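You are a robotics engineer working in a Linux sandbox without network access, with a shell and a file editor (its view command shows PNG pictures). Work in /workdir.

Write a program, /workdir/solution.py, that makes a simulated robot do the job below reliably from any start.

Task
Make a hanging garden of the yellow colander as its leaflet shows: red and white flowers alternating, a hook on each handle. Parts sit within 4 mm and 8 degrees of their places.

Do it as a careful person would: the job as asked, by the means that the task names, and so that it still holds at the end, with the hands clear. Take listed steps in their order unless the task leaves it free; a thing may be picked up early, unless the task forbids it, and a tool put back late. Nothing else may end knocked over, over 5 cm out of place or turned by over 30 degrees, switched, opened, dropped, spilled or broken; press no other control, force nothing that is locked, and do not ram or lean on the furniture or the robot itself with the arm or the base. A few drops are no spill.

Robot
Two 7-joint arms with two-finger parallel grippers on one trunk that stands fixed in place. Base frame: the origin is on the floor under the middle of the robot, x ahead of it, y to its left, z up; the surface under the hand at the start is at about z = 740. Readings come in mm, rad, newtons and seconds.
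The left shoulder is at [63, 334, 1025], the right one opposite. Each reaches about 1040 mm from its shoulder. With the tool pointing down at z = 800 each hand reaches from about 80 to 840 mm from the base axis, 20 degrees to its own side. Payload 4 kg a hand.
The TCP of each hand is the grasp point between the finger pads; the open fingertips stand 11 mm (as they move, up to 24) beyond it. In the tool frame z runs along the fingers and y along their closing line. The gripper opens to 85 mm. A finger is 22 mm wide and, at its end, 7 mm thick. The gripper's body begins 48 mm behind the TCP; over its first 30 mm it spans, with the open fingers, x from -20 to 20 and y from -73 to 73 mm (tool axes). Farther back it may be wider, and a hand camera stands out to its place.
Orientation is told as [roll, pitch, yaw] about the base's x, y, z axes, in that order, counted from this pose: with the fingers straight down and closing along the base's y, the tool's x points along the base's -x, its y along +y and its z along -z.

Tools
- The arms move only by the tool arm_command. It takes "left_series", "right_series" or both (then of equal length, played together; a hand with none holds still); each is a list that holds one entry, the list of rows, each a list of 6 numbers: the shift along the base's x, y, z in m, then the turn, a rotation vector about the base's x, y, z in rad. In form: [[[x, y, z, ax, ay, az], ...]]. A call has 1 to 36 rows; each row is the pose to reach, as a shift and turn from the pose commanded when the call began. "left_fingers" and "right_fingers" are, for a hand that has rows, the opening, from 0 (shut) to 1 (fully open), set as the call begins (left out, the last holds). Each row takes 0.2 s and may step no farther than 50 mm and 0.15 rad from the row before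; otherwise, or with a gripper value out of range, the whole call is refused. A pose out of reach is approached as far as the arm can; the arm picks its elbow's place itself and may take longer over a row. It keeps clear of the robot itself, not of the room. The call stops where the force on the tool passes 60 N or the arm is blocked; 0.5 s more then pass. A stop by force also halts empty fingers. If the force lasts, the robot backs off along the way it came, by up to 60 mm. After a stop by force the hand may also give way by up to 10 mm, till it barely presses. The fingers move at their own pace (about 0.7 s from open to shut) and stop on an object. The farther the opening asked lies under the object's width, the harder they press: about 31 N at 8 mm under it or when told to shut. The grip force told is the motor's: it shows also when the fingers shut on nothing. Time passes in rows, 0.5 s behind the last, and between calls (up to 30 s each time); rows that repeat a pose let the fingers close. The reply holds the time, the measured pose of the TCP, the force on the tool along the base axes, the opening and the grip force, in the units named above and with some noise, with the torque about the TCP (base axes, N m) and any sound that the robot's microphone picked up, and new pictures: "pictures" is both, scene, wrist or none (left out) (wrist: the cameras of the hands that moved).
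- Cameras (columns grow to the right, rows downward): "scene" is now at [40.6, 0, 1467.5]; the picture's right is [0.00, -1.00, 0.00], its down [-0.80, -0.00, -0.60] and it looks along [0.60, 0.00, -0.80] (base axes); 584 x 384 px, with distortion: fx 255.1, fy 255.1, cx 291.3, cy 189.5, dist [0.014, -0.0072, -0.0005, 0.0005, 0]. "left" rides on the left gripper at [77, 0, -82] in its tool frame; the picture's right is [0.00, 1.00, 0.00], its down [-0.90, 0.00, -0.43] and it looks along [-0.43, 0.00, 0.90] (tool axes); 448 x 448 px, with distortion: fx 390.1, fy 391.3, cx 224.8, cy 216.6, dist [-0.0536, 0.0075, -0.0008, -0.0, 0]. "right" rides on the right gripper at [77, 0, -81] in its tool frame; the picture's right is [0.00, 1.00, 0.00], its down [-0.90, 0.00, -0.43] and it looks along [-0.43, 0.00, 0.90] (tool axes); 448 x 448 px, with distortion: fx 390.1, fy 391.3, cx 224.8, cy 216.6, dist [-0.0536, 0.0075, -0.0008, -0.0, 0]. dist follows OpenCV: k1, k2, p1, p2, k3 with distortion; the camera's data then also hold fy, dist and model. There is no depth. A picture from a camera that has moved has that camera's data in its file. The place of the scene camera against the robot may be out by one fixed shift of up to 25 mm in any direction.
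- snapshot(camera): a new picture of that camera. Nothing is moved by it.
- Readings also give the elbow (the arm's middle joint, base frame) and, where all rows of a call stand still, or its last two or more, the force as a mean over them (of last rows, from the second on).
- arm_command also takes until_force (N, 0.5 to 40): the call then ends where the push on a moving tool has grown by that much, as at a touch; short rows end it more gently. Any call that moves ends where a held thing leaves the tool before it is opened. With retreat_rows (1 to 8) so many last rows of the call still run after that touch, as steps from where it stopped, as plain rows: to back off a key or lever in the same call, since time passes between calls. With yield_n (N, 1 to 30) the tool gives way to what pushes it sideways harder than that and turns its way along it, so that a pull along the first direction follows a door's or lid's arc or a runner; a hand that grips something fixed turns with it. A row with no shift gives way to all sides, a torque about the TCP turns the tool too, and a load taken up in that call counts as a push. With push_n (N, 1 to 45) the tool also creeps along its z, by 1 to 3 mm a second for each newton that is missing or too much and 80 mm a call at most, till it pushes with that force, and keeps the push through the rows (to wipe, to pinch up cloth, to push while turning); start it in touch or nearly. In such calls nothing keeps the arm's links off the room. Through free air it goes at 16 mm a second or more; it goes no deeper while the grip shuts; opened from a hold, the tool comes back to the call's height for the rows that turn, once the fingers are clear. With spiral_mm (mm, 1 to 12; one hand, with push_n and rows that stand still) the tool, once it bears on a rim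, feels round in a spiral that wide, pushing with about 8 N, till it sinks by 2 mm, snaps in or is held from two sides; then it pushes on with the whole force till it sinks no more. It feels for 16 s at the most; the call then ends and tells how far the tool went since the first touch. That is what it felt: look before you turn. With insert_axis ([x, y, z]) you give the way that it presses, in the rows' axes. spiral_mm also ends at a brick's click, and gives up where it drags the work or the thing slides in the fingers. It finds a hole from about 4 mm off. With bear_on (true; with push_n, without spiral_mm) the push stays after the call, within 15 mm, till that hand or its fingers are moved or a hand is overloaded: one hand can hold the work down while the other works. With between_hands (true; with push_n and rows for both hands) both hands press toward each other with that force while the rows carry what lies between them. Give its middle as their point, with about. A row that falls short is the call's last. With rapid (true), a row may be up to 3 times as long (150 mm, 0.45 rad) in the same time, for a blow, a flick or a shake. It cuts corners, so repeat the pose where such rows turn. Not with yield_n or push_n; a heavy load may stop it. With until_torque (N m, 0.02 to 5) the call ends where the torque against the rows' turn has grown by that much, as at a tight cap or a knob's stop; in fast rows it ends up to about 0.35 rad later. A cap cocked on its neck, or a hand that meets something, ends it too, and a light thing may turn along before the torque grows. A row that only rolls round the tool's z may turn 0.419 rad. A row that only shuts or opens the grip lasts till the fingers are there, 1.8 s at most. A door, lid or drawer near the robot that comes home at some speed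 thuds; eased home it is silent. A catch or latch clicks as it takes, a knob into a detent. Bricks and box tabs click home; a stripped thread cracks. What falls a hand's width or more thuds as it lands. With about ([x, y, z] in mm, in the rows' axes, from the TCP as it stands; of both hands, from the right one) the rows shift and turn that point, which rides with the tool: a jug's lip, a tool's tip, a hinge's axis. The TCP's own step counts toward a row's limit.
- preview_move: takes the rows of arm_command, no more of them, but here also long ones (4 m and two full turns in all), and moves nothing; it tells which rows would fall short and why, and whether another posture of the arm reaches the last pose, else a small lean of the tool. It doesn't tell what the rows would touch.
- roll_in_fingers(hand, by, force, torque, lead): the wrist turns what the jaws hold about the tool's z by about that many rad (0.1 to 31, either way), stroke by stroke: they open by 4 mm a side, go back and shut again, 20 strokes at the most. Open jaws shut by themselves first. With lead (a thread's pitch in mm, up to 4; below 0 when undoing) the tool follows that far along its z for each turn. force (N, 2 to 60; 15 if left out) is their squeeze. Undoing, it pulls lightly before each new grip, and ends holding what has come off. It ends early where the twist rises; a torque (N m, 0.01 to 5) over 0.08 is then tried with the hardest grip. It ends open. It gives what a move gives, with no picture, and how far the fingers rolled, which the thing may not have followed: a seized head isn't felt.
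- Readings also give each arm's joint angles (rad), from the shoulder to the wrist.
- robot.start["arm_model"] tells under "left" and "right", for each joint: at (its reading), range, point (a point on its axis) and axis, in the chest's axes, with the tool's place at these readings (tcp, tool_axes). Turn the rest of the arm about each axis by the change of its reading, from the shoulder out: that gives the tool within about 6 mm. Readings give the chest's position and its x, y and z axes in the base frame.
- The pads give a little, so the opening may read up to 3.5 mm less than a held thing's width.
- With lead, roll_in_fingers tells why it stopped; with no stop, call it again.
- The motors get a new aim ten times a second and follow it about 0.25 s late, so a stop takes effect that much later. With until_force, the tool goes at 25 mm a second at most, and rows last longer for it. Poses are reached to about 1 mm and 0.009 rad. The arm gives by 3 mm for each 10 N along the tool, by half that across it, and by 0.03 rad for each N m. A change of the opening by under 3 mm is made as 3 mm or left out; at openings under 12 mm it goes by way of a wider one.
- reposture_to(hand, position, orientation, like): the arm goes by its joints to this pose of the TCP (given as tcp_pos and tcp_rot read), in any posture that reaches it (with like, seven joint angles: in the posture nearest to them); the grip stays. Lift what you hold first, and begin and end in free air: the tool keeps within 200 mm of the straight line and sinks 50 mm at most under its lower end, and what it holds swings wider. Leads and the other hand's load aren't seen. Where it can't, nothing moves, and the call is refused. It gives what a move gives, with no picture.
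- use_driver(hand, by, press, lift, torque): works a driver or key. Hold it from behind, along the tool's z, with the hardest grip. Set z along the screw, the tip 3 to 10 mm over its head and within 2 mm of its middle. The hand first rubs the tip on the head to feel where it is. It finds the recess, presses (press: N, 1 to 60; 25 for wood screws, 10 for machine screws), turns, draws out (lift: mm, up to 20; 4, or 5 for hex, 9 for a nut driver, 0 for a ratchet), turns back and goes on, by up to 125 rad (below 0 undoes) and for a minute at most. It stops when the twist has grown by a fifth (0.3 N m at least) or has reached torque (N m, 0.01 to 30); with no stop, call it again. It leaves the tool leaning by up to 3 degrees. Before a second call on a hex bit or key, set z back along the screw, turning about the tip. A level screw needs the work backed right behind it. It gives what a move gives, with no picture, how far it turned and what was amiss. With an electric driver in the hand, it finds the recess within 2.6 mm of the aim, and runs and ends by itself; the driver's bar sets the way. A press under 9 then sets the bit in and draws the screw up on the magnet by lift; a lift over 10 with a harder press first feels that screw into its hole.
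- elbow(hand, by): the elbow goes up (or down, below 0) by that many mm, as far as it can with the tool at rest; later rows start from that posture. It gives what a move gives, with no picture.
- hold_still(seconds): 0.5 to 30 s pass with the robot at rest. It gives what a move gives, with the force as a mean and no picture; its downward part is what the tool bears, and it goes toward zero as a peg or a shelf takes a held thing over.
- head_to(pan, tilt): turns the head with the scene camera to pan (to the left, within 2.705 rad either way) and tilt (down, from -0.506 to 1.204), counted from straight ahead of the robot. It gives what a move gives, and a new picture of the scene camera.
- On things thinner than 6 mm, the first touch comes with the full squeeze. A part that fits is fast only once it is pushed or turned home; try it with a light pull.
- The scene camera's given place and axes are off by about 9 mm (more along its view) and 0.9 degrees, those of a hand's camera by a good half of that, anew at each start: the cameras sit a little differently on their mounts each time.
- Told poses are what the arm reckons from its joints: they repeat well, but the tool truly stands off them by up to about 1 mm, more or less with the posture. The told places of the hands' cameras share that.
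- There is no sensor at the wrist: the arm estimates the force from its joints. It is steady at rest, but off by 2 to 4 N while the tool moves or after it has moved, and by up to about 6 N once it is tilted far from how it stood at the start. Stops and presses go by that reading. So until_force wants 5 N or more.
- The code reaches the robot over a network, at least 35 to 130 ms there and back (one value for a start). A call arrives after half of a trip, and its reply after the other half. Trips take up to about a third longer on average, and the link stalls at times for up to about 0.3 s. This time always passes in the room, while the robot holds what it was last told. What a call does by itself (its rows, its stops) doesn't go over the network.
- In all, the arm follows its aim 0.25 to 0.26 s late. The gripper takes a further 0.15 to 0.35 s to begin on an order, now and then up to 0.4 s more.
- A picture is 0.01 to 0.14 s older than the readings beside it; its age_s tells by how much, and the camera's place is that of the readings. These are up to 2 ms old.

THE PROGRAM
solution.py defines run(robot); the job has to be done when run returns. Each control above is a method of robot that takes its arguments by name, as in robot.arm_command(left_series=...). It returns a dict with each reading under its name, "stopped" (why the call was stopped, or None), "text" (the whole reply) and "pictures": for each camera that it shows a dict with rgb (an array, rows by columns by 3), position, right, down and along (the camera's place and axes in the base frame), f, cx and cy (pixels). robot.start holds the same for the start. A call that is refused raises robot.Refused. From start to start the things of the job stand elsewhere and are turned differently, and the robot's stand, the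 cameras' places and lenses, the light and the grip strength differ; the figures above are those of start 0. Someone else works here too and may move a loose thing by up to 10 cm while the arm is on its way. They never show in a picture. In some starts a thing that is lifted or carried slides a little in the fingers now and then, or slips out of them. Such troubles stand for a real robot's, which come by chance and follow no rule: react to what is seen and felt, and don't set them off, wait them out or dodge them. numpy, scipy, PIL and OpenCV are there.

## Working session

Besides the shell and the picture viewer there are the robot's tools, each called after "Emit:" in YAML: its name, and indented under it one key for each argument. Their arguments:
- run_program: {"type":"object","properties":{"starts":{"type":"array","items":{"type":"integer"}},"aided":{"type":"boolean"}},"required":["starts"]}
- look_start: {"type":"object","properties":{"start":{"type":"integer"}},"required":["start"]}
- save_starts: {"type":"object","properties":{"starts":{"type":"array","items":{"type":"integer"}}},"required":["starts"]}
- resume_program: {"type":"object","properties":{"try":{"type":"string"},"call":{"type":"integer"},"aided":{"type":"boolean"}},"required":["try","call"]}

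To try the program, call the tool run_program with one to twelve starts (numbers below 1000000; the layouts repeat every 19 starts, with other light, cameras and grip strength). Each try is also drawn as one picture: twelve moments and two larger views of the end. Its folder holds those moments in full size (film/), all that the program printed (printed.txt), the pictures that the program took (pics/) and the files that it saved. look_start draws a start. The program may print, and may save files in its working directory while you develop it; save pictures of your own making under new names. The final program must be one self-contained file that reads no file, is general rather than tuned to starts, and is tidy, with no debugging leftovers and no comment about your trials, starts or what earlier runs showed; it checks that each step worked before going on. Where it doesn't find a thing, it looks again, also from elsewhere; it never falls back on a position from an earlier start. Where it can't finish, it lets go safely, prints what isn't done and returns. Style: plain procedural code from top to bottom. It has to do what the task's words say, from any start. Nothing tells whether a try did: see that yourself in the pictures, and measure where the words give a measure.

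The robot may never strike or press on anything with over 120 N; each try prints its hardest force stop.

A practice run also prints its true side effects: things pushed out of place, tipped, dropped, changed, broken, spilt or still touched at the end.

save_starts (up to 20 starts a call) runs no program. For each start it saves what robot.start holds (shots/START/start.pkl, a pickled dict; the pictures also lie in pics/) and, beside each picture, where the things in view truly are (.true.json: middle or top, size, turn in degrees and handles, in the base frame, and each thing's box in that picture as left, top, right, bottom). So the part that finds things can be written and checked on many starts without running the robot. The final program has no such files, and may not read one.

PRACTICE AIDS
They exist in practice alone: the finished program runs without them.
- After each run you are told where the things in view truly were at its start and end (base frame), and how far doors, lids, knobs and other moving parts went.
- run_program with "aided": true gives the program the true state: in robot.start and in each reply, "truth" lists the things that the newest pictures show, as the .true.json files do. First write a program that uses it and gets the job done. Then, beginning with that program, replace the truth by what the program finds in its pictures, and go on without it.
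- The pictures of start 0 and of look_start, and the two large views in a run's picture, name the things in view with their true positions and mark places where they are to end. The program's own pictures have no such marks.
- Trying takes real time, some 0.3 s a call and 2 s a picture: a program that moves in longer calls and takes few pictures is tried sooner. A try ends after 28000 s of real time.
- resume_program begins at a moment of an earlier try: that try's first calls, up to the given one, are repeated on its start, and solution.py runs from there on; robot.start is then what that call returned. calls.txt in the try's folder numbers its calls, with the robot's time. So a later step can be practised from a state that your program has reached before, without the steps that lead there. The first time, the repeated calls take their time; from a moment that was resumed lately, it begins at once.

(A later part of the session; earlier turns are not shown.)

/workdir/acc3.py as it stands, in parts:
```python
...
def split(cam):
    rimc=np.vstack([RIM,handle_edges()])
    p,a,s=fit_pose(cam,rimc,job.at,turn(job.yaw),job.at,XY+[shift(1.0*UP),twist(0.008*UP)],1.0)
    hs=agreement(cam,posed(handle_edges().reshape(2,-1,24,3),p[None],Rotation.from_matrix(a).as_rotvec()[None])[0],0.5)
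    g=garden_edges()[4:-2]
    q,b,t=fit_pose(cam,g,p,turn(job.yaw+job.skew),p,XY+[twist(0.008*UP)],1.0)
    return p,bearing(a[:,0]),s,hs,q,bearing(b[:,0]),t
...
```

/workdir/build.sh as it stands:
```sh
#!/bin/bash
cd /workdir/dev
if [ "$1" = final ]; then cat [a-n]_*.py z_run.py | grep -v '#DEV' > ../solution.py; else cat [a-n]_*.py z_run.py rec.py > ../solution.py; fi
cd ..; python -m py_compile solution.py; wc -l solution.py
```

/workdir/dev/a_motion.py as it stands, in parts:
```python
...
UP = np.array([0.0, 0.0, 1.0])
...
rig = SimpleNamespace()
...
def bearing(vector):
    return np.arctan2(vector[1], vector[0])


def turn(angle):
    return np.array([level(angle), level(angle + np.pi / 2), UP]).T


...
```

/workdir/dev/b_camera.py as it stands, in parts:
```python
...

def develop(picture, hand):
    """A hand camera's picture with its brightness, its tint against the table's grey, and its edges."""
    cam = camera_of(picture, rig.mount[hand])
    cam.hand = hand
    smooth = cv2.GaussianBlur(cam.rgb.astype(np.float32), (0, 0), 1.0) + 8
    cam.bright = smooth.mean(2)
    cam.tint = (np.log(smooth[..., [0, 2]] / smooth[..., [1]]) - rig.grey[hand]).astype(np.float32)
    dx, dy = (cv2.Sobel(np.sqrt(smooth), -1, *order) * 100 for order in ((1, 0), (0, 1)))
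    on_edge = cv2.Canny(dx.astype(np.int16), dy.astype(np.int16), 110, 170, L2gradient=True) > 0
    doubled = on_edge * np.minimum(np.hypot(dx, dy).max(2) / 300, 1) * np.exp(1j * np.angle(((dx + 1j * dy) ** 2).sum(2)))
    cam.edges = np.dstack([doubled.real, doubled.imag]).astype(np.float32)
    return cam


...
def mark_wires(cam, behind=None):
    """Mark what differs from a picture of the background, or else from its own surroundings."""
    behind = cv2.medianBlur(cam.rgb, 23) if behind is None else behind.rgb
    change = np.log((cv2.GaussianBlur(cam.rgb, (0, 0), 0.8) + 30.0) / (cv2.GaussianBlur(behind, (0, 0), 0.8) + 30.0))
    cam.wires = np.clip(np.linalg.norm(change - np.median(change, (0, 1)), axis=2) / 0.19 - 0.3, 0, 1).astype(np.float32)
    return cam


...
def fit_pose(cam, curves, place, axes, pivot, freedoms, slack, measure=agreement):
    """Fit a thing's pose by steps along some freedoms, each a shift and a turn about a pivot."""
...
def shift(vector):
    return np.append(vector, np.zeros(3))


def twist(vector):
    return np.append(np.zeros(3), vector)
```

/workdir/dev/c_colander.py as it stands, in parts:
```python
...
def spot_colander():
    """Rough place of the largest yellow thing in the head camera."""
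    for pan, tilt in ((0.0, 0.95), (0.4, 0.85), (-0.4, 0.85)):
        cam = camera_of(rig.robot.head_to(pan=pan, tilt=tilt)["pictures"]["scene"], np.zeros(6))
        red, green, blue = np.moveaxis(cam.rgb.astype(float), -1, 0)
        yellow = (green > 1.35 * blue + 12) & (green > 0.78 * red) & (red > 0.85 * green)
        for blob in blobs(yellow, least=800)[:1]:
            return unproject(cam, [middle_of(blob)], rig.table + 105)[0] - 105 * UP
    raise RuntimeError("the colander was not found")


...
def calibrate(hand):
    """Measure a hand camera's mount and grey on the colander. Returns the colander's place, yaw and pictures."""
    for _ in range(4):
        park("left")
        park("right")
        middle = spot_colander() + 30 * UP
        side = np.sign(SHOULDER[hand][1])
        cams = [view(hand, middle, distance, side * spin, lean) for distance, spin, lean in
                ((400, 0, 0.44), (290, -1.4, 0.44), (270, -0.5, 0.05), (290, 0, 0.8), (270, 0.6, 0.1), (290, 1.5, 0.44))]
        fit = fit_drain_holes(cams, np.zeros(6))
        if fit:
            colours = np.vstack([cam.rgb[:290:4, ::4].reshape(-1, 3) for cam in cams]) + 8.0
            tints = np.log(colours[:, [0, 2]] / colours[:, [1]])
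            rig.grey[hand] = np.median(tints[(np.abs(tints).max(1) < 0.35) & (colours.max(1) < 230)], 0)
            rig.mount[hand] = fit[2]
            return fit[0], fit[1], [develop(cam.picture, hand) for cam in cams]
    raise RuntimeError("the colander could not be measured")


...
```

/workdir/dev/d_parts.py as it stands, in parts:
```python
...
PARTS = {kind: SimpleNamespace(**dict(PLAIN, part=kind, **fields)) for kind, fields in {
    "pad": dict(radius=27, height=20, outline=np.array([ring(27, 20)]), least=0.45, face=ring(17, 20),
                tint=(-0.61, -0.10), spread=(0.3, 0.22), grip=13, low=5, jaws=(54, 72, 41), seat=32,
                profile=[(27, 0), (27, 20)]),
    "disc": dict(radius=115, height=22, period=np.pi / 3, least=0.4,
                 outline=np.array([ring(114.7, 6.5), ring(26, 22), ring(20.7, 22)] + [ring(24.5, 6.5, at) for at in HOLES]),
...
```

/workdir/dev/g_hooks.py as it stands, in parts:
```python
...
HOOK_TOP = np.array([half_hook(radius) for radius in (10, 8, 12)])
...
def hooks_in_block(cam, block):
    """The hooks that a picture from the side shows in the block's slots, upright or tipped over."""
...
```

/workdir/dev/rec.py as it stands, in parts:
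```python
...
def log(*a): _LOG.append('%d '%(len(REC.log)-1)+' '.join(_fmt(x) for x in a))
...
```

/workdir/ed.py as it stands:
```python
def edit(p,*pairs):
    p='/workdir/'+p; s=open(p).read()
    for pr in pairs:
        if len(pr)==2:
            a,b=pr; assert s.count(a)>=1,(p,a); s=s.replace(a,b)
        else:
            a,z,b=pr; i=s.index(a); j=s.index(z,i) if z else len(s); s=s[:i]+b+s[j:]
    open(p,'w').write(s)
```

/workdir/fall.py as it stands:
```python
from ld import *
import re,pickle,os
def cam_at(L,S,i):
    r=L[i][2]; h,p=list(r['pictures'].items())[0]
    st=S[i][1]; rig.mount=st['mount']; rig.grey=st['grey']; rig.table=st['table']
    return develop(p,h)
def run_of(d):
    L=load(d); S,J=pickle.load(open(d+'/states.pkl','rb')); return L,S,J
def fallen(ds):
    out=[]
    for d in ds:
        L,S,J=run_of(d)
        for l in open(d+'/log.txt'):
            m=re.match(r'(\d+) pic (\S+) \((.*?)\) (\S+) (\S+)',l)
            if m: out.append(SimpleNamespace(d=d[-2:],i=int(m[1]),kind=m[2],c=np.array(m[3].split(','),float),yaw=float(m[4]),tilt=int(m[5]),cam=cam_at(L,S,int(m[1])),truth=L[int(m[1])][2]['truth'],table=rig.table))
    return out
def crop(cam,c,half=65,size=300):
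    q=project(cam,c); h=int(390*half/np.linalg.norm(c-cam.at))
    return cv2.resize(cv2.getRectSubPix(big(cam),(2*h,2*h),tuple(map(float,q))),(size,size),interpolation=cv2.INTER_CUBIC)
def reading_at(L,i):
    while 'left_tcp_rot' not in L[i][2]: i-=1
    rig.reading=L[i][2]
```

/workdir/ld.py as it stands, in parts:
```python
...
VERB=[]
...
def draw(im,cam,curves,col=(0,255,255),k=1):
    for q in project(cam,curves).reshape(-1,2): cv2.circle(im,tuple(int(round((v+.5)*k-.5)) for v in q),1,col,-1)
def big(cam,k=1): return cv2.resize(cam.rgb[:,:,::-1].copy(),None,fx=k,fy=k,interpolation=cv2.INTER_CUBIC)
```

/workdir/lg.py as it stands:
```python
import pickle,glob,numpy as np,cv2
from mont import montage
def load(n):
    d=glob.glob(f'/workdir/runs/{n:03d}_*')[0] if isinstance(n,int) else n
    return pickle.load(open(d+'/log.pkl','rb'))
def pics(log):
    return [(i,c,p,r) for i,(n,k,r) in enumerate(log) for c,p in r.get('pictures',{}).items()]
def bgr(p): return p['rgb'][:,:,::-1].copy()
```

```bash
cd /workdir; cat > /tmp/cast2.py <<'E'
import glob,os,re,numpy as np,cv2
from PIL import Image
def num(p): return int(os.path.basename(p).split('_')[0])
def blobs(mask, least=1):
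    count, labels, stats, _ = cv2.connectedComponentsWithStats(mask.astype(np.uint8))
    order = sorted(range(1, count), key=lambda i: -stats[i, 4])
    return [labels == i for i in order if stats[i, 4] >= least]
def tint_of(c): return np.log(c[..., [0, 2]] / c[..., [1]])
seen={}
for d in sorted(glob.glob('runs/*_start*')):
    if len(glob.glob(d+'/pics/*_scene.png'))>1: seen[int(d.split('start')[1])]=d
res=[];G=[]
casts=[(1,1,1),(0.66,1,1.25),(1.3,1,0.7),(0.8,1.1,0.8),(1.15,0.9,1.15)]
for s,d in sorted(seen.items()):
    p=[p for p in sorted(glob.glob(d+'/pics/*_scene.png'),key=num) if num(p)>0][0]
    rgb0=np.array(Image.open(p).convert('RGB'))
    red, green, blue = np.moveaxis(rgb0.astype(float), -1, 0)
    old=blobs((green > 1.35 * blue + 12) & (green > 0.78 * red) & (red > 0.85 * green),800)
    row=[s]
    for c in casts:
        rgb=np.clip(rgb0*np.array(c),0,255)
        t=tint_of(rgb+8.0); red,blue=np.moveaxis(t-np.median(t,(0,1)),-1,0)
        new=blobs((blue<-0.28)&(np.abs(red)<0.2),800)
        row+=[np.linalg.norm(np.argwhere(new[0]).mean(0)-np.argwhere(old[0]).mean(0)) if old and new else (99 if not new else -1), new[0].sum() if new else 0, new[1].sum() if len(new)>1 else 0]
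    res.append(row)
    for cam in ('left','right'):
        ps=[p for p in sorted(glob.glob(d+'/pics/*_%s.png'%cam),key=num) if num(p)>0][:6]
        if len(ps)<6: continue
        c0=np.vstack([np.array(Image.open(p).convert('RGB'))[:290:4,::4].reshape(-1,3) for p in ps])
        t=tint_of(c0+8.0); g0=np.median(t[(np.abs(t).max(1)<0.35)&((c0+8.0).max(1)<230)],0)
        row=[s,*g0]
        for c in casts:
            col=np.clip(c0*np.array(c),0,255)+8.0
            t=tint_of(col[col.max(1)<230])
            g=np.median(t[t[:,1]>np.percentile(t[:,1],90)-0.25],0)
            row+=list(g-g0-0.93*tint_of(np.array(c,float)))
        G.append(row)
np.set_printoptions(precision=3,suppress=True,linewidth=190)
res=np.array(res);G=np.array(G)
print(np.percentile(res[res[:,0]!=163],[0,50,98,100],axis=0)); print(res[res[:,0]==163])
print(np.percentile(G,[0,2,50,98,100],axis=0))
E
python /tmp/cast2.py
```

```text
[[   0.       0.009    0.       0.       0.025    0.       0.       0.009    0.       0.       0.007    0.       0.       0.009    0.       0.   ]
 [  89.5      0.277 3876.       0.       0.308 3872.5      0.       1.217 3698.       0.       0.323 3844.5      0.       0.323 3847.5      0.   ]
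 [ 165.9      3.833 5907.8      0.       3.832 5907.3   1256.9     10.43  5293.2   2348.8      3.748 5836.5   1031.1      4.66  5499.5   1261.   ]
 [ 174.      99.    6259.       0.      99.    6256.    2633.     239.157 6264.    3745.      99.    6275.    1901.      99.    6243.    3498.   ]]
[[ 163.   -1. 5139.    0.   -1. 5337. 4023.   -1. 5153.    0.   -1. 5065.    0.   -1. 5124.    0.]]
[[  0.     -0.007  -0.242  -0.007  -0.01   -0.001  -0.022  -0.008   0.001  -0.003  -0.003  -0.013  -0.024]
 [  3.      0.022  -0.212  -0.001  -0.004   0.001  -0.015  -0.003   0.003  -0.001  -0.001  -0.007  -0.017]
 [ 89.      0.09   -0.115   0.     -0.001   0.009  -0.004   0.003   0.012   0.004   0.006  -0.001  -0.004]
 [166.      0.159  -0.037   0.003   0.001   0.022   0.002   0.008   0.026   0.014   0.017   0.004   0.002]
 [174.      0.215   0.      0.007   0.007   0.031   0.009   0.011   0.034   0.02    0.023   0.006   0.008]]
```

```bash
cd /workdir; cat >> /tmp/cast2.py <<'E'
bad=res[(res[:,1]>3)|(res[:,7]>8)]
print(bad)
M=Image.new('RGB',(1400,700))
for i,s in enumerate(bad[:6,0]):
    p=[p for p in sorted(glob.glob(seen[int(s)]+'/pics/*_scene.png'),key=num) if num(p)>0][0]
    im=Image.open(p).convert('RGB'); im.thumbnail((466,350)); M.paste(im,((i%3)*466,(i//3)*350))
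M.save('/tmp/a.png')
E
python /tmp/cast2.py | tail -12
```

```text
 [  14.       4.288 3570.       0.       4.288 3560.       0.       6.036 2888.       0.       4.253 3460.       0.       4.89  3225.       0.   ]
 [  16.      99.       0.       0.      99.       0.       0.      99.       0.       0.      99.       0.       0.      99.       0.       0.   ]
 [  81.       0.031 4353.       0.       0.571 4210.       0.     239.157 2785.       0.       2.172 3903.     853.       0.33  4281.    1643.   ]
 [  83.       3.622 4235.       0.       3.606 4240.       0.       5.55  3732.       0.       3.614 4241.       0.       3.793 4178.       0.   ]
 [  89.       3.855 4827.       0.       3.846 4824.       0.       3.801 4818.    1865.       3.756 4824.       0.       0.065 4324.       0.   ]
 [  94.       1.783 3622.       0.       1.823 3610.       0.      10.439 2403.       0.       3.612 3389.       0.       6.762 3026.       0.   ]
 [ 141.       0.391 4687.       0.       0.425 4655.       0.     156.386 3977.    3745.       0.603 4653.     840.       0.884 4592.    3498.   ]
 [ 146.       4.052 3912.       0.       4.076 3914.       0.       4.022 3891.    1204.       4.031 3894.       0.       4.07  3916.       0.   ]
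 [ 149.       0.814 5994.       0.       0.87  5973.       0.      10.342 4538.    1581.       1.585 5871.       0.       4.708 5413.    1189.   ]
 [ 151.       3.13  3545.       0.       3.116 3531.       0.       5.301 2919.       0.       3.055 3521.       0.       3.08  3538.       0.   ]
 [ 160.       0.239 3918.       0.       2.984 3544.       0.       8.209 2705.       0.       3.087 3531.       0.       0.864 3795.       0.   ]
 [ 165.       3.187 3924.       0.       3.181 3922.       0.       7.008 3008.    1798.       3.186 3921.       0.       3.369 3870.       0.   ]]
```

View /tmp/a.png

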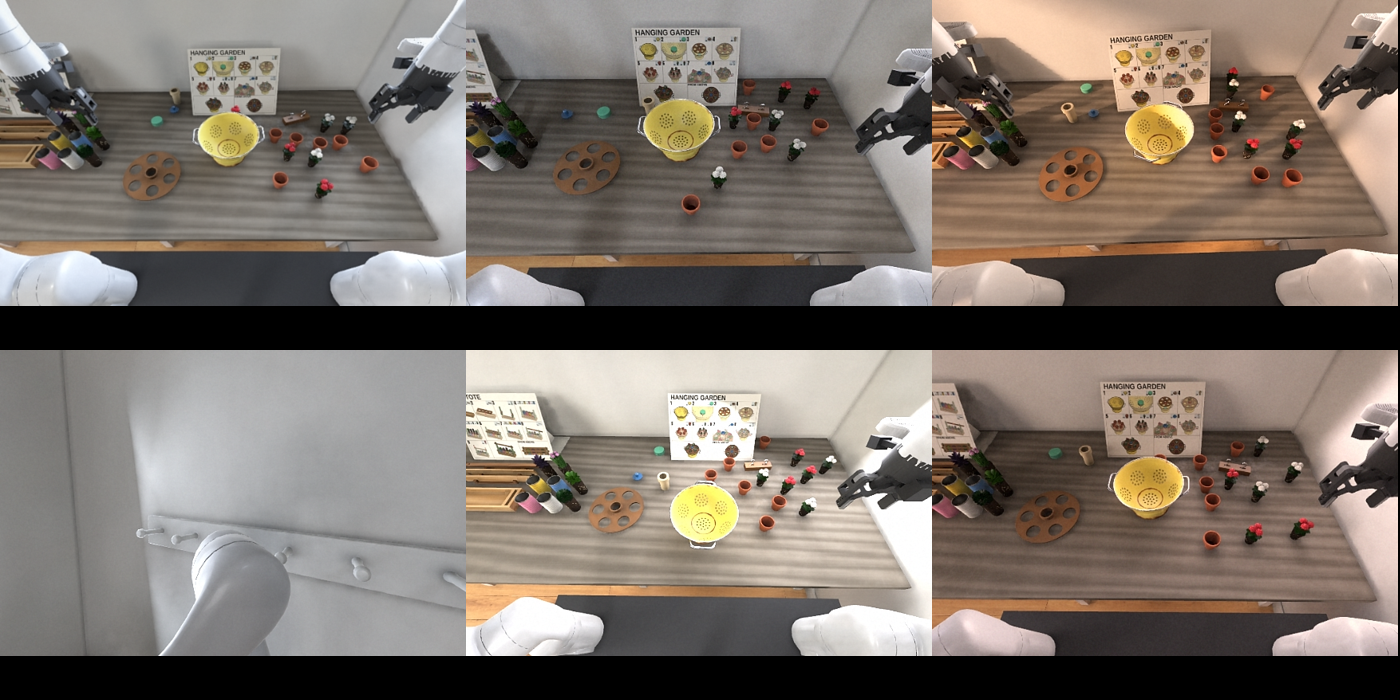

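```bash
cd /workdir; python - <<'E'
from ed import edit
edit('dev/b_camera.py',
('''def develop(picture, hand):''','''def tint_of(colours):
    """How red and how blue colours are, against their green."""
    return np.log(colours[..., [0, 2]] / colours[..., [1]])


def develop(picture, hand):'''),
('''(np.log(smooth[..., [0, 2]] / smooth[..., [1]]) - rig.grey[hand])''','''(tint_of(smooth) - rig.grey[hand])'''))
edit('dev/c_colander.py',
('''    """Rough place of the largest yellow thing in the head camera."""''','''    """Rough place of the largest thing in the head camera that is yellow against the grey of the room."""'''),
('''        red, green, blue = np.moveaxis(cam.rgb.astype(float), -1, 0)
        yellow = (green > 1.35 * blue + 12) & (green > 0.78 * red) & (red > 0.85 * green)
        for blob in blobs(yellow, least=800)[:1]:
''','''        tints = tint_of(cam.rgb + 8.0)
        red, blue = np.moveaxis(tints - np.median(tints, (0, 1)), -1, 0)
        for blob in blobs((blue < -0.28) & (np.abs(red) < 0.21), least=800)[:1]:
'''),
('''            tints = np.log(colours[:, [0, 2]] / colours[:, [1]])
            rig.grey[hand] = np.median(tints[(np.abs(tints).max(1) < 0.35) & (colours.max(1) < 230)], 0)
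''','''            tints = tint_of(colours[colours.max(1) < 230])
            rig.grey[hand] = np.median(tints[tints[:, 1] > np.percentile(tints[:, 1], 90) - 0.25], 0)
'''))
E
./build.sh
```

```text
2050 solution.py
```

Emit:
run_program:
  starts: [157,163]

```text
start 157: the program ran to its end; ended at 1449 s after 818 calls; force stops 0; side effects: none; picture: runs/072_start157/film.png
truly, at the start (base frame, mm): yellow colander middle [421.0, -19.0, 805.0], turned -3.0 degrees; blue cup stopper middle [681.0, 296.0, 756.0], turned -110.0 degrees; cork pot disc middle [504.0, 354.0, 751.0], turned 5.0 degrees; clay watering cup middle [624.0, 157.0, 780.0], turned 135.0 degrees; round drain pad middle [865.0, 215.0, 750.0], turned 43.0 degrees; white flower plug middle [647.0, -284.0, 788.0], turned -68.0 degrees; red flower plug middle [601.0, -386.0, 788.0], turned -35.0 degrees; little clay pot middle [519.0, -333.0, 767.0], turned -79.0 degrees; white flower plug middle [489.0, -438.0, 788.0], turned 178.0 degrees; little clay pot middle [913.0, -345.0, 767.0], turned 95.0 degrees; red flower plug middle [666.0, -494.0, 788.0], turned 70.0 degrees; little clay pot middle [601.0, -201.0, 767.0], turned -111.0 degrees; large steel hook middle [756.0, -259.0, 770.0], turned -86.0 degrees; little clay pot middle [747.0, -144.0, 767.0], turned -108.0 degrees; red flower plug middle [779.0, -477.0, 788.0], turned -54.0 degrees; little clay pot middle [420.0, -264.0, 767.0], turned -166.0 degrees
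truly, at the end (base frame, mm): yellow colander middle [421.0, -19.0, 805.0], turned -3.0 degrees; blue cup stopper middle [421.0, -17.0, 911.0], turned -148.0 degrees; cork pot disc middle [420.0, -18.0, 875.0], turned -63.0 degrees; clay watering cup middle [421.0, -18.0, 864.0], turned 115.0 degrees; white flower plug middle [418.0, -95.0, 882.0], turned 1.0 degrees; red flower plug middle [353.0, -54.0, 882.0], turned 83.0 degrees; little clay pot middle [417.0, -95.0, 857.0], turned 32.0 degrees; white flower plug middle [355.0, 23.0, 882.0], turned 169.0 degrees; little clay pot middle [352.0, -54.0, 857.0], turned 16.0 degrees; red flower plug middle [486.0, -60.0, 882.0], turned 24.0 degrees; little clay pot middle [355.0, 24.0, 857.0], turned -128.0 degrees; large steel hook middle [284.0, -10.0, 845.0], turned -177.0 degrees; little clay pot middle [424.0, 60.0, 857.0], turned -156.0 degrees; red flower plug middle [424.0, 60.0, 882.0], turned 85.0 degrees; little clay pot middle [485.0, -59.0, 857.0], turned 130.0 degrees; little clay pot middle [489.0, 17.0, 857.0], turned 90.0 degrees
The hanging garden is finished.

start 163: the program ran to its end; ended at 1269 s after 783 calls; force stops 0; side effects: none; picture: runs/072_start163/film.png
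truly, at the start (base frame, mm): yellow colander middle [474.0, 114.0, 805.0], turned 175.0 degrees; blue cup stopper middle [759.0, 601.0, 756.0], turned 86.0 degrees; cork pot disc middle [479.0, 401.0, 751.0], turned -12.0 degrees; clay watering cup middle [761.0, 430.0, 780.0], turned -130.0 degrees; round drain pad middle [689.0, 318.0, 750.0], turned 138.0 degrees; white flower plug middle [837.0, -352.0, 788.0], turned 145.0 degrees; red flower plug middle [480.0, -493.0, 788.0], turned -23.0 degrees; little clay pot middle [428.0, -321.0, 767.0], turned 98.0 degrees; white flower plug middle [723.0, -294.0, 788.0], turned 68.0 degrees; little clay pot middle [544.0, -97.0, 767.0], turned -67.0 degrees; red flower plug middle [588.0, -449.0, 788.0], turned -2.0 degrees; little clay pot middle [374.0, -73.0, 767.0], turned -28.0 degrees; large steel hook middle [696.0, -123.0, 770.0], turned -82.0 degrees; little clay pot middle [566.0, -354.0, 767.0], turned 106.0 degrees; red flower plug middle [533.0, -255.0, 788.0], turned -66.0 degrees; little clay pot middle [811.0, -246.0, 767.0], turned -128.0 degrees
truly, at the end (base frame, mm): yellow colander middle [472.0, 113.0, 805.0], turned 174.0 degrees; blue cup stopper middle [473.0, 114.0, 911.0], turned 35.0 degrees; cork pot disc middle [472.0, 113.0, 875.0], turned -66.0 degrees; clay watering cup middle [472.0, 113.0, 864.0], turned -172.0 degrees; white flower plug middle [466.0, 37.0, 882.0], turned -142.0 degrees; red flower plug middle [536.0, 69.0, 882.0], turned 116.0 degrees; little clay pot middle [409.0, 159.0, 857.0], turned 78.0 degrees; white flower plug middle [543.0, 146.0, 882.0], turned 138.0 degrees; little clay pot middle [542.0, 146.0, 857.0], turned -17.0 degrees; red flower plug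 middle [402.0, 82.0, 882.0], turned 39.0 degrees; little clay pot middle [479.0, 190.0, 857.0], turned -40.0 degrees; large steel hook middle [336.0, 128.0, 845.0], turned 174.0 degrees; little clay pot middle [402.0, 82.0, 857.0], turned 173.0 degrees; red flower plug middle [479.0, 191.0, 882.0], turned 54.0 degrees; little clay pot middle [465.0, 37.0, 857.0], turned -71.0 degrees; little clay pot middle [535.0, 68.0, 857.0], turned 144.0 degrees
The hanging garden is finished.
```

```bash
cd /workdir; awk '$1>560' runs/072_start157/log.txt | cut -c1-230 | tail -90; cat ld.py; cat bx.sh mkres2.py; cat exp/body.py | head -30
```

```text
562   lay down [570.0 -320.0 790.0] 5.93 1.03
566   held 398 6480 
566   LOST lying red 41.60
571   looked (right, 570.00, -320.00, 0.02, 0.44) ((lying red, [556.2 -386.8], 0.49))
571 lying red 0 [556.2 -386.8] right [262.0 0.0] -0.35 1.03 22.82 16.94 994.50
576   seen ([-1.3 0.7 0.0], 0.41)
578   close [0.2 0.3 0.0] 0.43 
582   grip 41.60 1.40 [0.0 0.2 -0.2]
584   lay down [570.0 -380.0 789.4] 5.76 1.03
588   held 1476 5522 
590   laid [-0.3 -0.2 -0.6] stopped in row 12 (right hand): the held thing left the tool; the commanded pose is now the measured one
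596   looked (right, 570.00, -380.00, -0.10, 0.44) ((red, [581.8 -389.7], 0.56))
596 red 0 [581.8 -389.7] right [350.0 30.0] 0.30 0.30 25.88 44.38 1054.20
601   seen ([0.6 -0.8 0.0], 0.43)
603   close [-0.7 2.1 0.0] 0.45 
606 STOP arm_command stopped in row 5 (right hand): the held thing left the tool; the commanded pose is now the measured one
607   grip 44.80 0.90 [-0.4 0.1 -0.3]
613   held 4034 3501 
613   garden [0.6 0.2] -0.25 0.33
615   held 3978 3501 
615   garden [0.1 0.1] 0.24 0.26
617   down [-0.1 -0.4 -1.2] None (-1.10, 1.50, -0.90)
621   garden [0.2 0.0] 0.30 0.33
621   seated [0.1 0.5 0.0] -0.00 0.55 0.08 
621 stopper None [683.9 296.5] left [0.0 320.0] 0.30 0.30 25.89 51.34 1089.70
630   seen ([-2.4 -0.4 0.0], 0.57)
632   close [0.0 0.0 0.0] 0.54 
636   grip 15.60 24.70 [0.3 0.8 0.2]
641   held 615 False 
641   garden [0.6 -1.5] -0.37 0.29
644   held 2892 False 
644   garden [-0.4 -0.9] 0.30 0.17
646   down [0.4 -0.7 -0.5] None (-0.50, 2.30, 2.20)
650   garden [0.0 -0.8] 0.00 0.29
650   seated [-0.8 0.8 0.0] 0.00 0.47 0.38 
660   block right 1.30 [0.4 -0.3 0.0] 0.68
660   slot [-0.0 2.4 29.9] -0.03 (0.28, 0.29, 0.28, 0.29) 
660   slot [0.4 0.6 30.0] 0.03 (0.47, 0.34, 0.47, 0.34) 
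660 hook 0 right 0.00 [15.5 0.0 21.0] 1158.00
667   close [-0.9 -0.5 0.0] 0.55
672   lift [-0.2 0.0 -1.1] None
674   hook grip 4.00
675   showing [460.6 -237.7 1096.8] (0.00, 0.20) ([480.0 -166.3 1069.1], -1.57, 1.45)
690   shown [2.4 0.0 2.2] [7.7 0.0 179.8] (0.49, 0.69) 
691   hanging right 0 11.04 -0.12
700   handle [-1.1 2.4 0.0] 0.47 
704   handle [0.1 0.0 0.0] 0.57 
708   in None (-1.40, -0.20, 0.30)
709   in None (-3.30, 0.50, 4.10)
710   in stopped in row 2 (right hand): the force on the tool changed by as much as was asked; the commanded pose now lies on the row's line, as far along as the tool got (-1.50, -0.30, 0.50)
716   handle [-0.3 -2.0 0.0] 0.48 
716   hung [0.0 3.9 0.0] 0.64 
727   handle [0.0 1.4 0.0] 0.47 
727   hung [0.0 2.8 0.0] 0.67 
738   handle [0.5 -0.3 0.0] 0.48 
738   hung [0.0 2.5 0.0] 0.68 
752   block right 1.30 [-0.5 0.3 0.0] 0.69
752   slot [-22.0 3.7 18.6] -0.89 (0.13, 0.10, 0.03, 0.03) 
752   slot [0.1 0.5 30.0] -0.03 (0.42, 0.35, 0.42, 0.35) 
752 hook 1 right -0.00 [-15.5 0.0 21.0] 1329.40
760   close [-0.7 -0.9 0.0] 0.66
766   lift [-0.3 -0.2 -0.2] None
768   hook grip 4.00
769   showing [488.6 -236.1 1104.0] (0.00, 0.30) ([480.0 -164.6 1069.1], -1.57, 1.45)
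784   shown [-0.4 0.0 0.9] [-0.0 -0.4 0.0] (0.65, 0.43) 
785   hanging right 0 24.84 0.00
793   handle [-0.2 -1.4 0.0] 0.49 
797   handle [3.1 -2.1 0.0] 0.19 
800   in None (-0.50, 0.40, -0.20)
801   in None (0.30, 0.40, 0.70)
802   in None (-0.40, 0.30, 1.20)
808   handle [0.1 -1.9 0.0] 0.59 
808   hung [0.0 -1.8 0.0] 0.42 
811   garden [0.5 3.2] 0.89 0.39
811   seated [0.6 0.5 0.0] 0.00 0.70 0.11 
811   seated [0.5 1.8 0.0] -0.00 0.67 0.26 
811   seated [0.2 0.2 0.0] -0.00 0.65 0.04 
811   seated [0.3 1.0 0.0] 0.00 0.78 0.15 
811   seated [0.4 1.2 0.0] 0.00 0.76 0.18 
811   seated [0.5 1.8 0.0] -0.00 0.57 0.26 
811   seated [-0.2 1.8 0.0] 0.00 0.65 0.60 
813   handle [-0.7 3.1 0.0] 0.47 
813   hung [-0.0 2.4 0.0] 0.54 
815   handle [0.2 -4.0 0.0] 0.53 
815   hung [-0.0 -0.7 0.0] 0.53 
import sys,glob
from lg import *
np.set_printoptions(precision=2,suppress=True,linewidth=200)
for f in sorted(glob.glob('/workdir/dev/[a-n]_*.py')): exec(compile(open(f).read(),f,'exec'))
rig.table=740.; rig.wall=-520.
log=lambda *a:print(*a) if VERB else None
VERB=[]
true=lambda *a:""
rig.mount={};rig.grey={}
def grey_of(P):
    im=np.vstack([p['rgb'][:290:4,::4].reshape(-1,3) for p in P]).astype(float)+8
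    uv=np.log(im[:,[0,2]]/im[:,[1]]); return np.median(uv[(np.abs(uv).max(1)<0.35)&(im.max(1)<230)],0)
_D=None
def cams_of(s,h):
    global _D
    if _D is None: _D=pickle.load(open('/workdir/cache.pkl','rb'))
    if h not in _D[s]: return []
    d=_D[s][h]; rig.mount[h]=d['mount']; rig.grey[h]=grey_of(d['P'][:6])
    return [develop(p,h) for p in d['P']]
STARTS=[95,96,97,98,99,100,101,102,103,104,105,106,107,108,109,110,130,112,113,134]
def draw(im,cam,curves,col=(0,255,255),k=1):
    for q in project(cam,curves).reshape(-1,2): cv2.circle(im,tuple(int(round((v+.5)*k-.5)) for v in q),1,col,-1)
def big(cam,k=1): return cv2.resize(cam.rgb[:,:,::-1].copy(),None,fx=k,fy=k,interpolation=cv2.INTER_CUBIC)
#!/bin/bash
cd /workdir/dev; cat [a-n]_*.py ../exp/$1.py rec.py > ../solution.py; cd ..; python -m py_compile solution.py
# builds exp/e7.py: resume from snapshots given as run:call ; body in exp/body.py
import sys,glob,pickle,base64,zlib
from fall import *
ST={}
for a in sys.argv[1:]:
    d,i=a.split(':'); i=int(i); L,S,J=run_of('runs/'+d)
    j,r=S[i]; j=dict(j,leaflet=J['leaflet'].astype(np.float32),clutter=J['clutter'])
    reading_at(L,i); ST[rig.reading['time_s']]=(j,r)
b=base64.b64encode(zlib.compress(pickle.dumps(ST))).decode()
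open('exp/e7.py','w').write('''
def run(robot):
    import pickle,base64,zlib
    ST=pickle.loads(zlib.decompress(base64.b64decode("%s")))
    rig.reading=robot.hold_still(seconds=0.5)
    J,R=ST[min(ST,key=lambda t:abs(t-rig.reading["time_s"]))]
    vars(job).update(J); vars(rig).update(R)
    rig.robot=robot
    body()
    park("left"); park("right")
'''%b+open('exp/body.py').read())
print(sorted(ST))
def body():
    job.done=[('pad',None),('disc',None),('cup',None)]+[('pot',k) for k in (0,5,1,4)]
    job.loose=[t for t in job.loose if t.kind!='pot']
    job.failures=[]; job.load=None; rig.out={'right'}
    log('X plain', look_for('pot',job.at), [(t.kind,t.at) for t in loose('pot')])
    job.loose=[t for t in job.loose if t.kind!='pot' and t.kind!='lying pot']
    global find_things
    ft=find_things
    def blind(kind,cam,foot):
        return [t for t in ft(kind,cam,foot) if not (kind=='lying pot' and min(apart(t.at,(700,-595)),apart(t.at,(628,-250)))<40)]
    find_things=blind
    try:
        for hole in (2,3):
            put_in('pot',hole); log('X done')
    except RuntimeError as e: log('X FAILED',e)
```

```bash
cd /workdir; python - <<'E'
from PIL import Image
import json
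ps=['698_left','708_right','712_right','734_left','744_right','749_right']
M=Image.new('RGB',(1344,896))
for i,p in enumerate(ps):
    M.paste(Image.open('runs/071_start157/pics/%s.png'%p).convert('RGB'),((i%3)*448,(i//3)*448))
    print(p, {k:v for k,v in json.load(open('runs/071_start157/pics/%s.json'%p)).items() if k in('position','along')})
M.save('/tmp/a.png')
E
```

```text
698_left {'position': [479.5, -93.7, 1155.3], 'along': [0.0025, -0.8441, -0.5362]}
708_right {'position': [166.8, -7.2, 1086.9], 'along': [0.4712, -0.0163, -0.8818]}
712_right {'position': [193.3, -7.2, 1005.3], 'along': [0.4648, -0.0153, -0.8853]}
734_left {'position': [480.2, -92.9, 1155.2], 'along': [-0.0001, -0.8425, -0.5386]}
744_right {'position': [167.4, -5.5, 1088.0], 'along': [0.4627, -0.0193, -0.8864]}
749_right {'position': [194.2, -6.2, 1005.7], 'along': [0.4623, -0.0196, -0.8865]}
```

View /tmp/a.png

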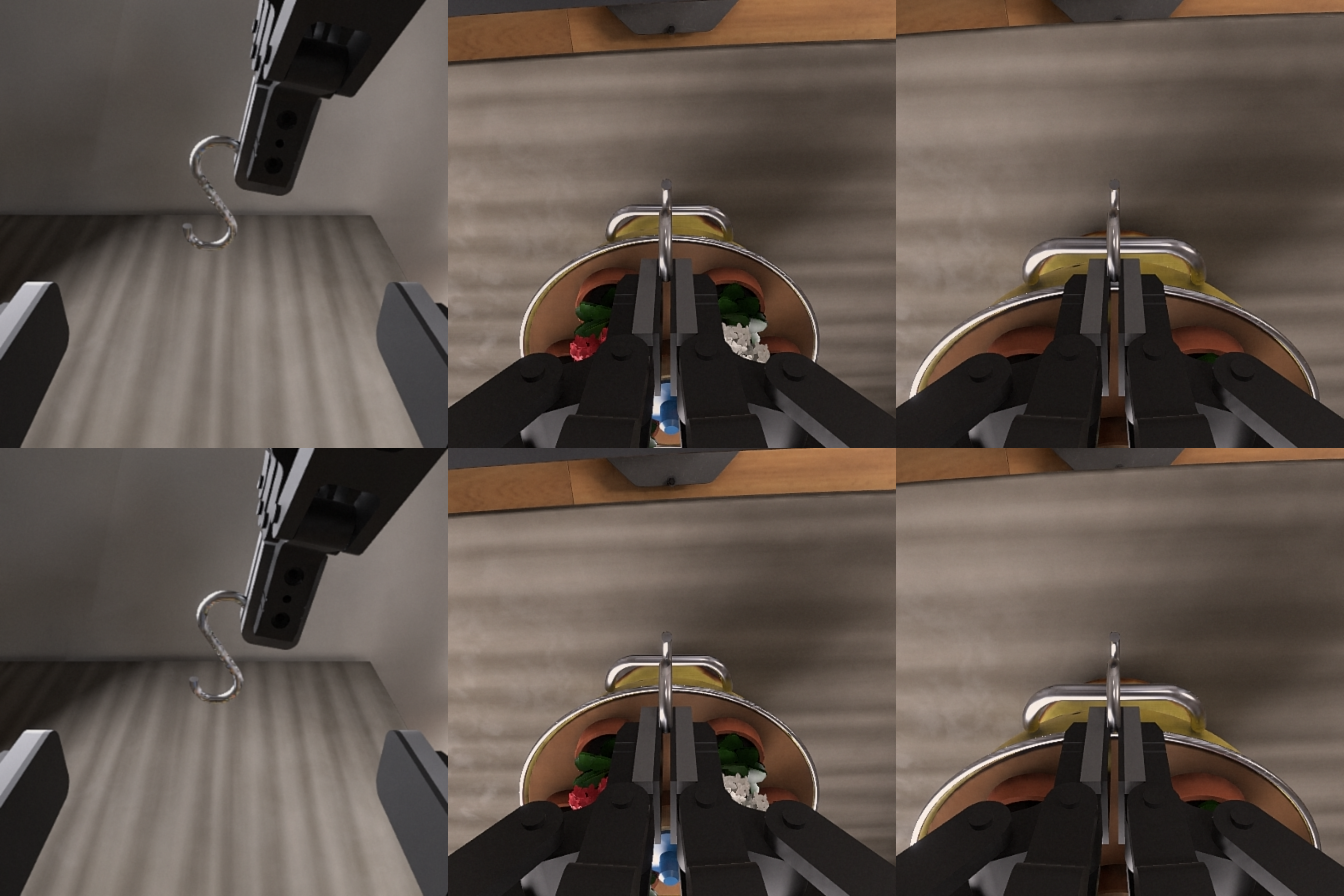

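```bash
cd /workdir; grep -h "shown" runs/0[5-7]*/log.txt | python -c "
import sys,re
n=f=0
for l in sys.stdin:
    m=re.findall(r'\[(.*?)\]',l); r=[float(x) for x in m[1].split()]; n+=1
    if abs(r[2])>90 or abs(r[0])>90: f+=1; print(l.strip()[:150])
print(n,f)"; grep -c BLOCKED runs/0[5-7]*/log.txt | grep -v ":0"; sed -n 1,82p dev/e_plan.py
```

```text
690   shown [2.4 0.0 2.2] [7.7 0.0 179.8] (0.49, 0.69)
12 1


# ---------------------------------------------------------------- what stands where

# Views that cover the table, each as hand, x, y, heading and lean.
SURVEY = [("right", 440, -580, -1.5, 0.85), ("right", 780, -560, -0.9, 0.85), ("right", 780, -340, 0, 0.55),
          ("right", 760, -70, 0, 0.5), ("right", 430, -70, 0, 0.44), ("right", 430, -330, 0, 0.44),
          ("left", 470, 150, 0, 0.44), ("left", 780, 170, 0, 0.5), ("left", 780, 470, 0, 0.55), ("left", 470, 480, 0, 0.44)]
CORNERS = [("right", 640, -250, 0.7, 0.44), ("right", 300, -200, 1.2, 0.3), ("left", 640, 300, -0.7, 0.44),
           ("left", 300, 200, -1.2, 0.3)]


def column(at, radius, height, lid=True):
    count = max(8, int(radius * 0.8))
    return at + np.vstack([ring(radius, z, count=count) for z in np.linspace(0, height, int(height / 13) + 2)]
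                          + [ring(min(radius / 2, 26), height, count=12)] * lid)


def surface(thing):
    if PARTS[thing.kind].fallen:
        return thing.at + PARTS[thing.kind].fallen.body @ turn(thing.yaw).T
    if thing.kind == "block":
        return standing(np.vstack([rectangle(65, 18, 24)[:, ::2], rectangle(45, 3, 57)[:, ::2]]).reshape(-1, 3),
                        np.array([(*thing.at[:2], thing.yaw)]), thing.at[2])[0]
    if thing.kind in ("disc", "stopper"):
        return np.vstack([column(thing.at, PARTS[thing.kind].radius, 10),
                          column(thing.at, PARTS[thing.kind].jaws[0] / 2, PARTS[thing.kind].height)])
    return column(thing.at, PARTS[thing.kind].radius, PARTS[thing.kind].height)


def seat_of(kind, hole=None):
    return job.at + (0 if hole is None else turn(job.yaw + job.skew) @ HOLES[hole]) + PARTS[kind].seat * UP


def colander_surface():
    wall = [ring(radius, z, count=70) for radius, z in ((72, 51), (89, 69), (102, 89), (111, 108), (117, 130))]
    handles = np.vstack([handle_edges()[:, ::5].reshape(-1, 3) * (1, 1, share) for share in (0.3, 0.55, 0.8, 1.03)])
    return job.at + np.vstack(wall + [column(0, 121, 131, False), handles @ turn(job.yaw).T])


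def planted(kinds, hole=-1):
    return [column(seat_of(kind, k), PARTS[kind].radius, PARTS[kind].height)
            for kind, k in job.done if k != hole and kind in kinds]


def obstacles(without=None, hole=-1):
    """Points on all that is known to stand about, but for one loose thing or what is planted in one hole."""
    return np.vstack([job.leaflet, colander_surface()] + planted(("cup", "pot", "red", "white", "stopper"), hole)
                     + [surface(thing) for thing in job.loose if thing is not without])


def note_things(cam, sought=None):
    """Enter the upright things of a picture, and fallen ones of a part that is sought, as loose things. Returns them."""
    def on_table(kinds):
        return [thing for kind in kinds for thing in find_things(kind, cam, rig.table)
                if thing.at[0] > NEAR_EDGE and apart(thing.at, job.at) > 95
                and apart(unproject(cam, project(cam, surface(thing).mean(0)), rig.table + 140)[0], job.at) > 105]

    found = on_table(NEEDED)
    fallen = on_table([kind for kind, shape in PARTS.items() if shape.fallen and shape.part == sought])
    found += [thing for thing in fallen if all(apart(thing.at, other.at) > 36 for other in found)]
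    for thing in sorted(found, key=lambda thing: thing.score - PARTS[thing.kind].least):
        large = thing.kind in ("disc", "block")
        job.loose = [old for old in job.loose if apart(old.at, thing.at) > (76 if large and old.kind == thing.kind else 36)]
        job.loose.append(thing)
    return [thing for thing in found if any(thing is other for other in job.loose)]


def loose(part):
    return [thing for thing in job.loose if PARTS[thing.kind].part == part]


def nearest(things, point, limit):
    return min((thing for thing in things if apart(thing.at, point) < limit),
               key=lambda thing: apart(thing.at, point), default=None)


def forget(thing):
    job.loose = [other for other in job.loose if other is not thing]


def silhouettes(cam, clouds, margin=17):
```

```bash
cd /workdir; ls runs/*/log.txt | wc -l; grep -H "shown" runs/*/log.txt | python -c "
import sys,re
n=f=0
for l in sys.stdin:
    m=re.findall(r'\[(.*?)\]',l)
    if len(m)<2: continue
    r=[float(x) for x in m[1].split()]; n+=1
    if abs(r[2])>90 or abs(r[0])>90: f+=1; print(l.strip()[:150])
print(n,f)"; python - <<'E'
from fall import *
L,S,J=run_of('runs/072_start157')
VERB.append(1)
cam=mark_wires(cam_at(L,S,660))
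blk=S[660][0]['block']
place, axes, score = fit_pose(cam, PARTS["block"].outline, blk.at, turn(blk.yaw), blk.at,[shift((2, 0, 0)), shift((0, 2, 0)), twist(0.02 * UP)], 1.8)
blk.at,blk.yaw=place,bearing(axes[:,0])
H=hooks_in_block(cam,blk)
im=big(cam,5); im2=im.copy()
for h in H: draw(im2,cam,HOOK_TOP[0]@h.axes.T+h.at,(0,255,255),5)
w=cv2.cvtColor(cv2.resize((cam.wires*255).astype(np.uint8),None,fx=5,fy=5),cv2.COLOR_GRAY2BGR)
cv2.imwrite('/tmp/a.png',np.vstack([x[850:1250,550:1700] for x in (im,im2,w)]))
E
```

```text
142
runs/028_start7/log.txt:564   shown [-0.7 0.0 1.1] [2.9 0.0 180.0] (0.47, 0.72) T[-0.3 -0.1 1.1] yaw 179 tilt 1
runs/072_start157/log.txt:690   shown [2.4 0.0 2.2] [7.7 0.0 179.8] (0.49, 0.69)
187 2
  slot [-0.02  2.42 29.88] -0.03461233330172808 [np.float64(0.2774838797801501), np.float64(0.29177359191779173), np.float64(0.2774838797801501), np.float64(0.29177359191779173)] 
  slot [ 0.43  0.6  29.98] 0.02999799931981406 [np.float64(0.46714550716571496), np.float64(0.3418720822059107), np.float64(0.46714550716571496), np.float64(0.3418720822059107)] 
```

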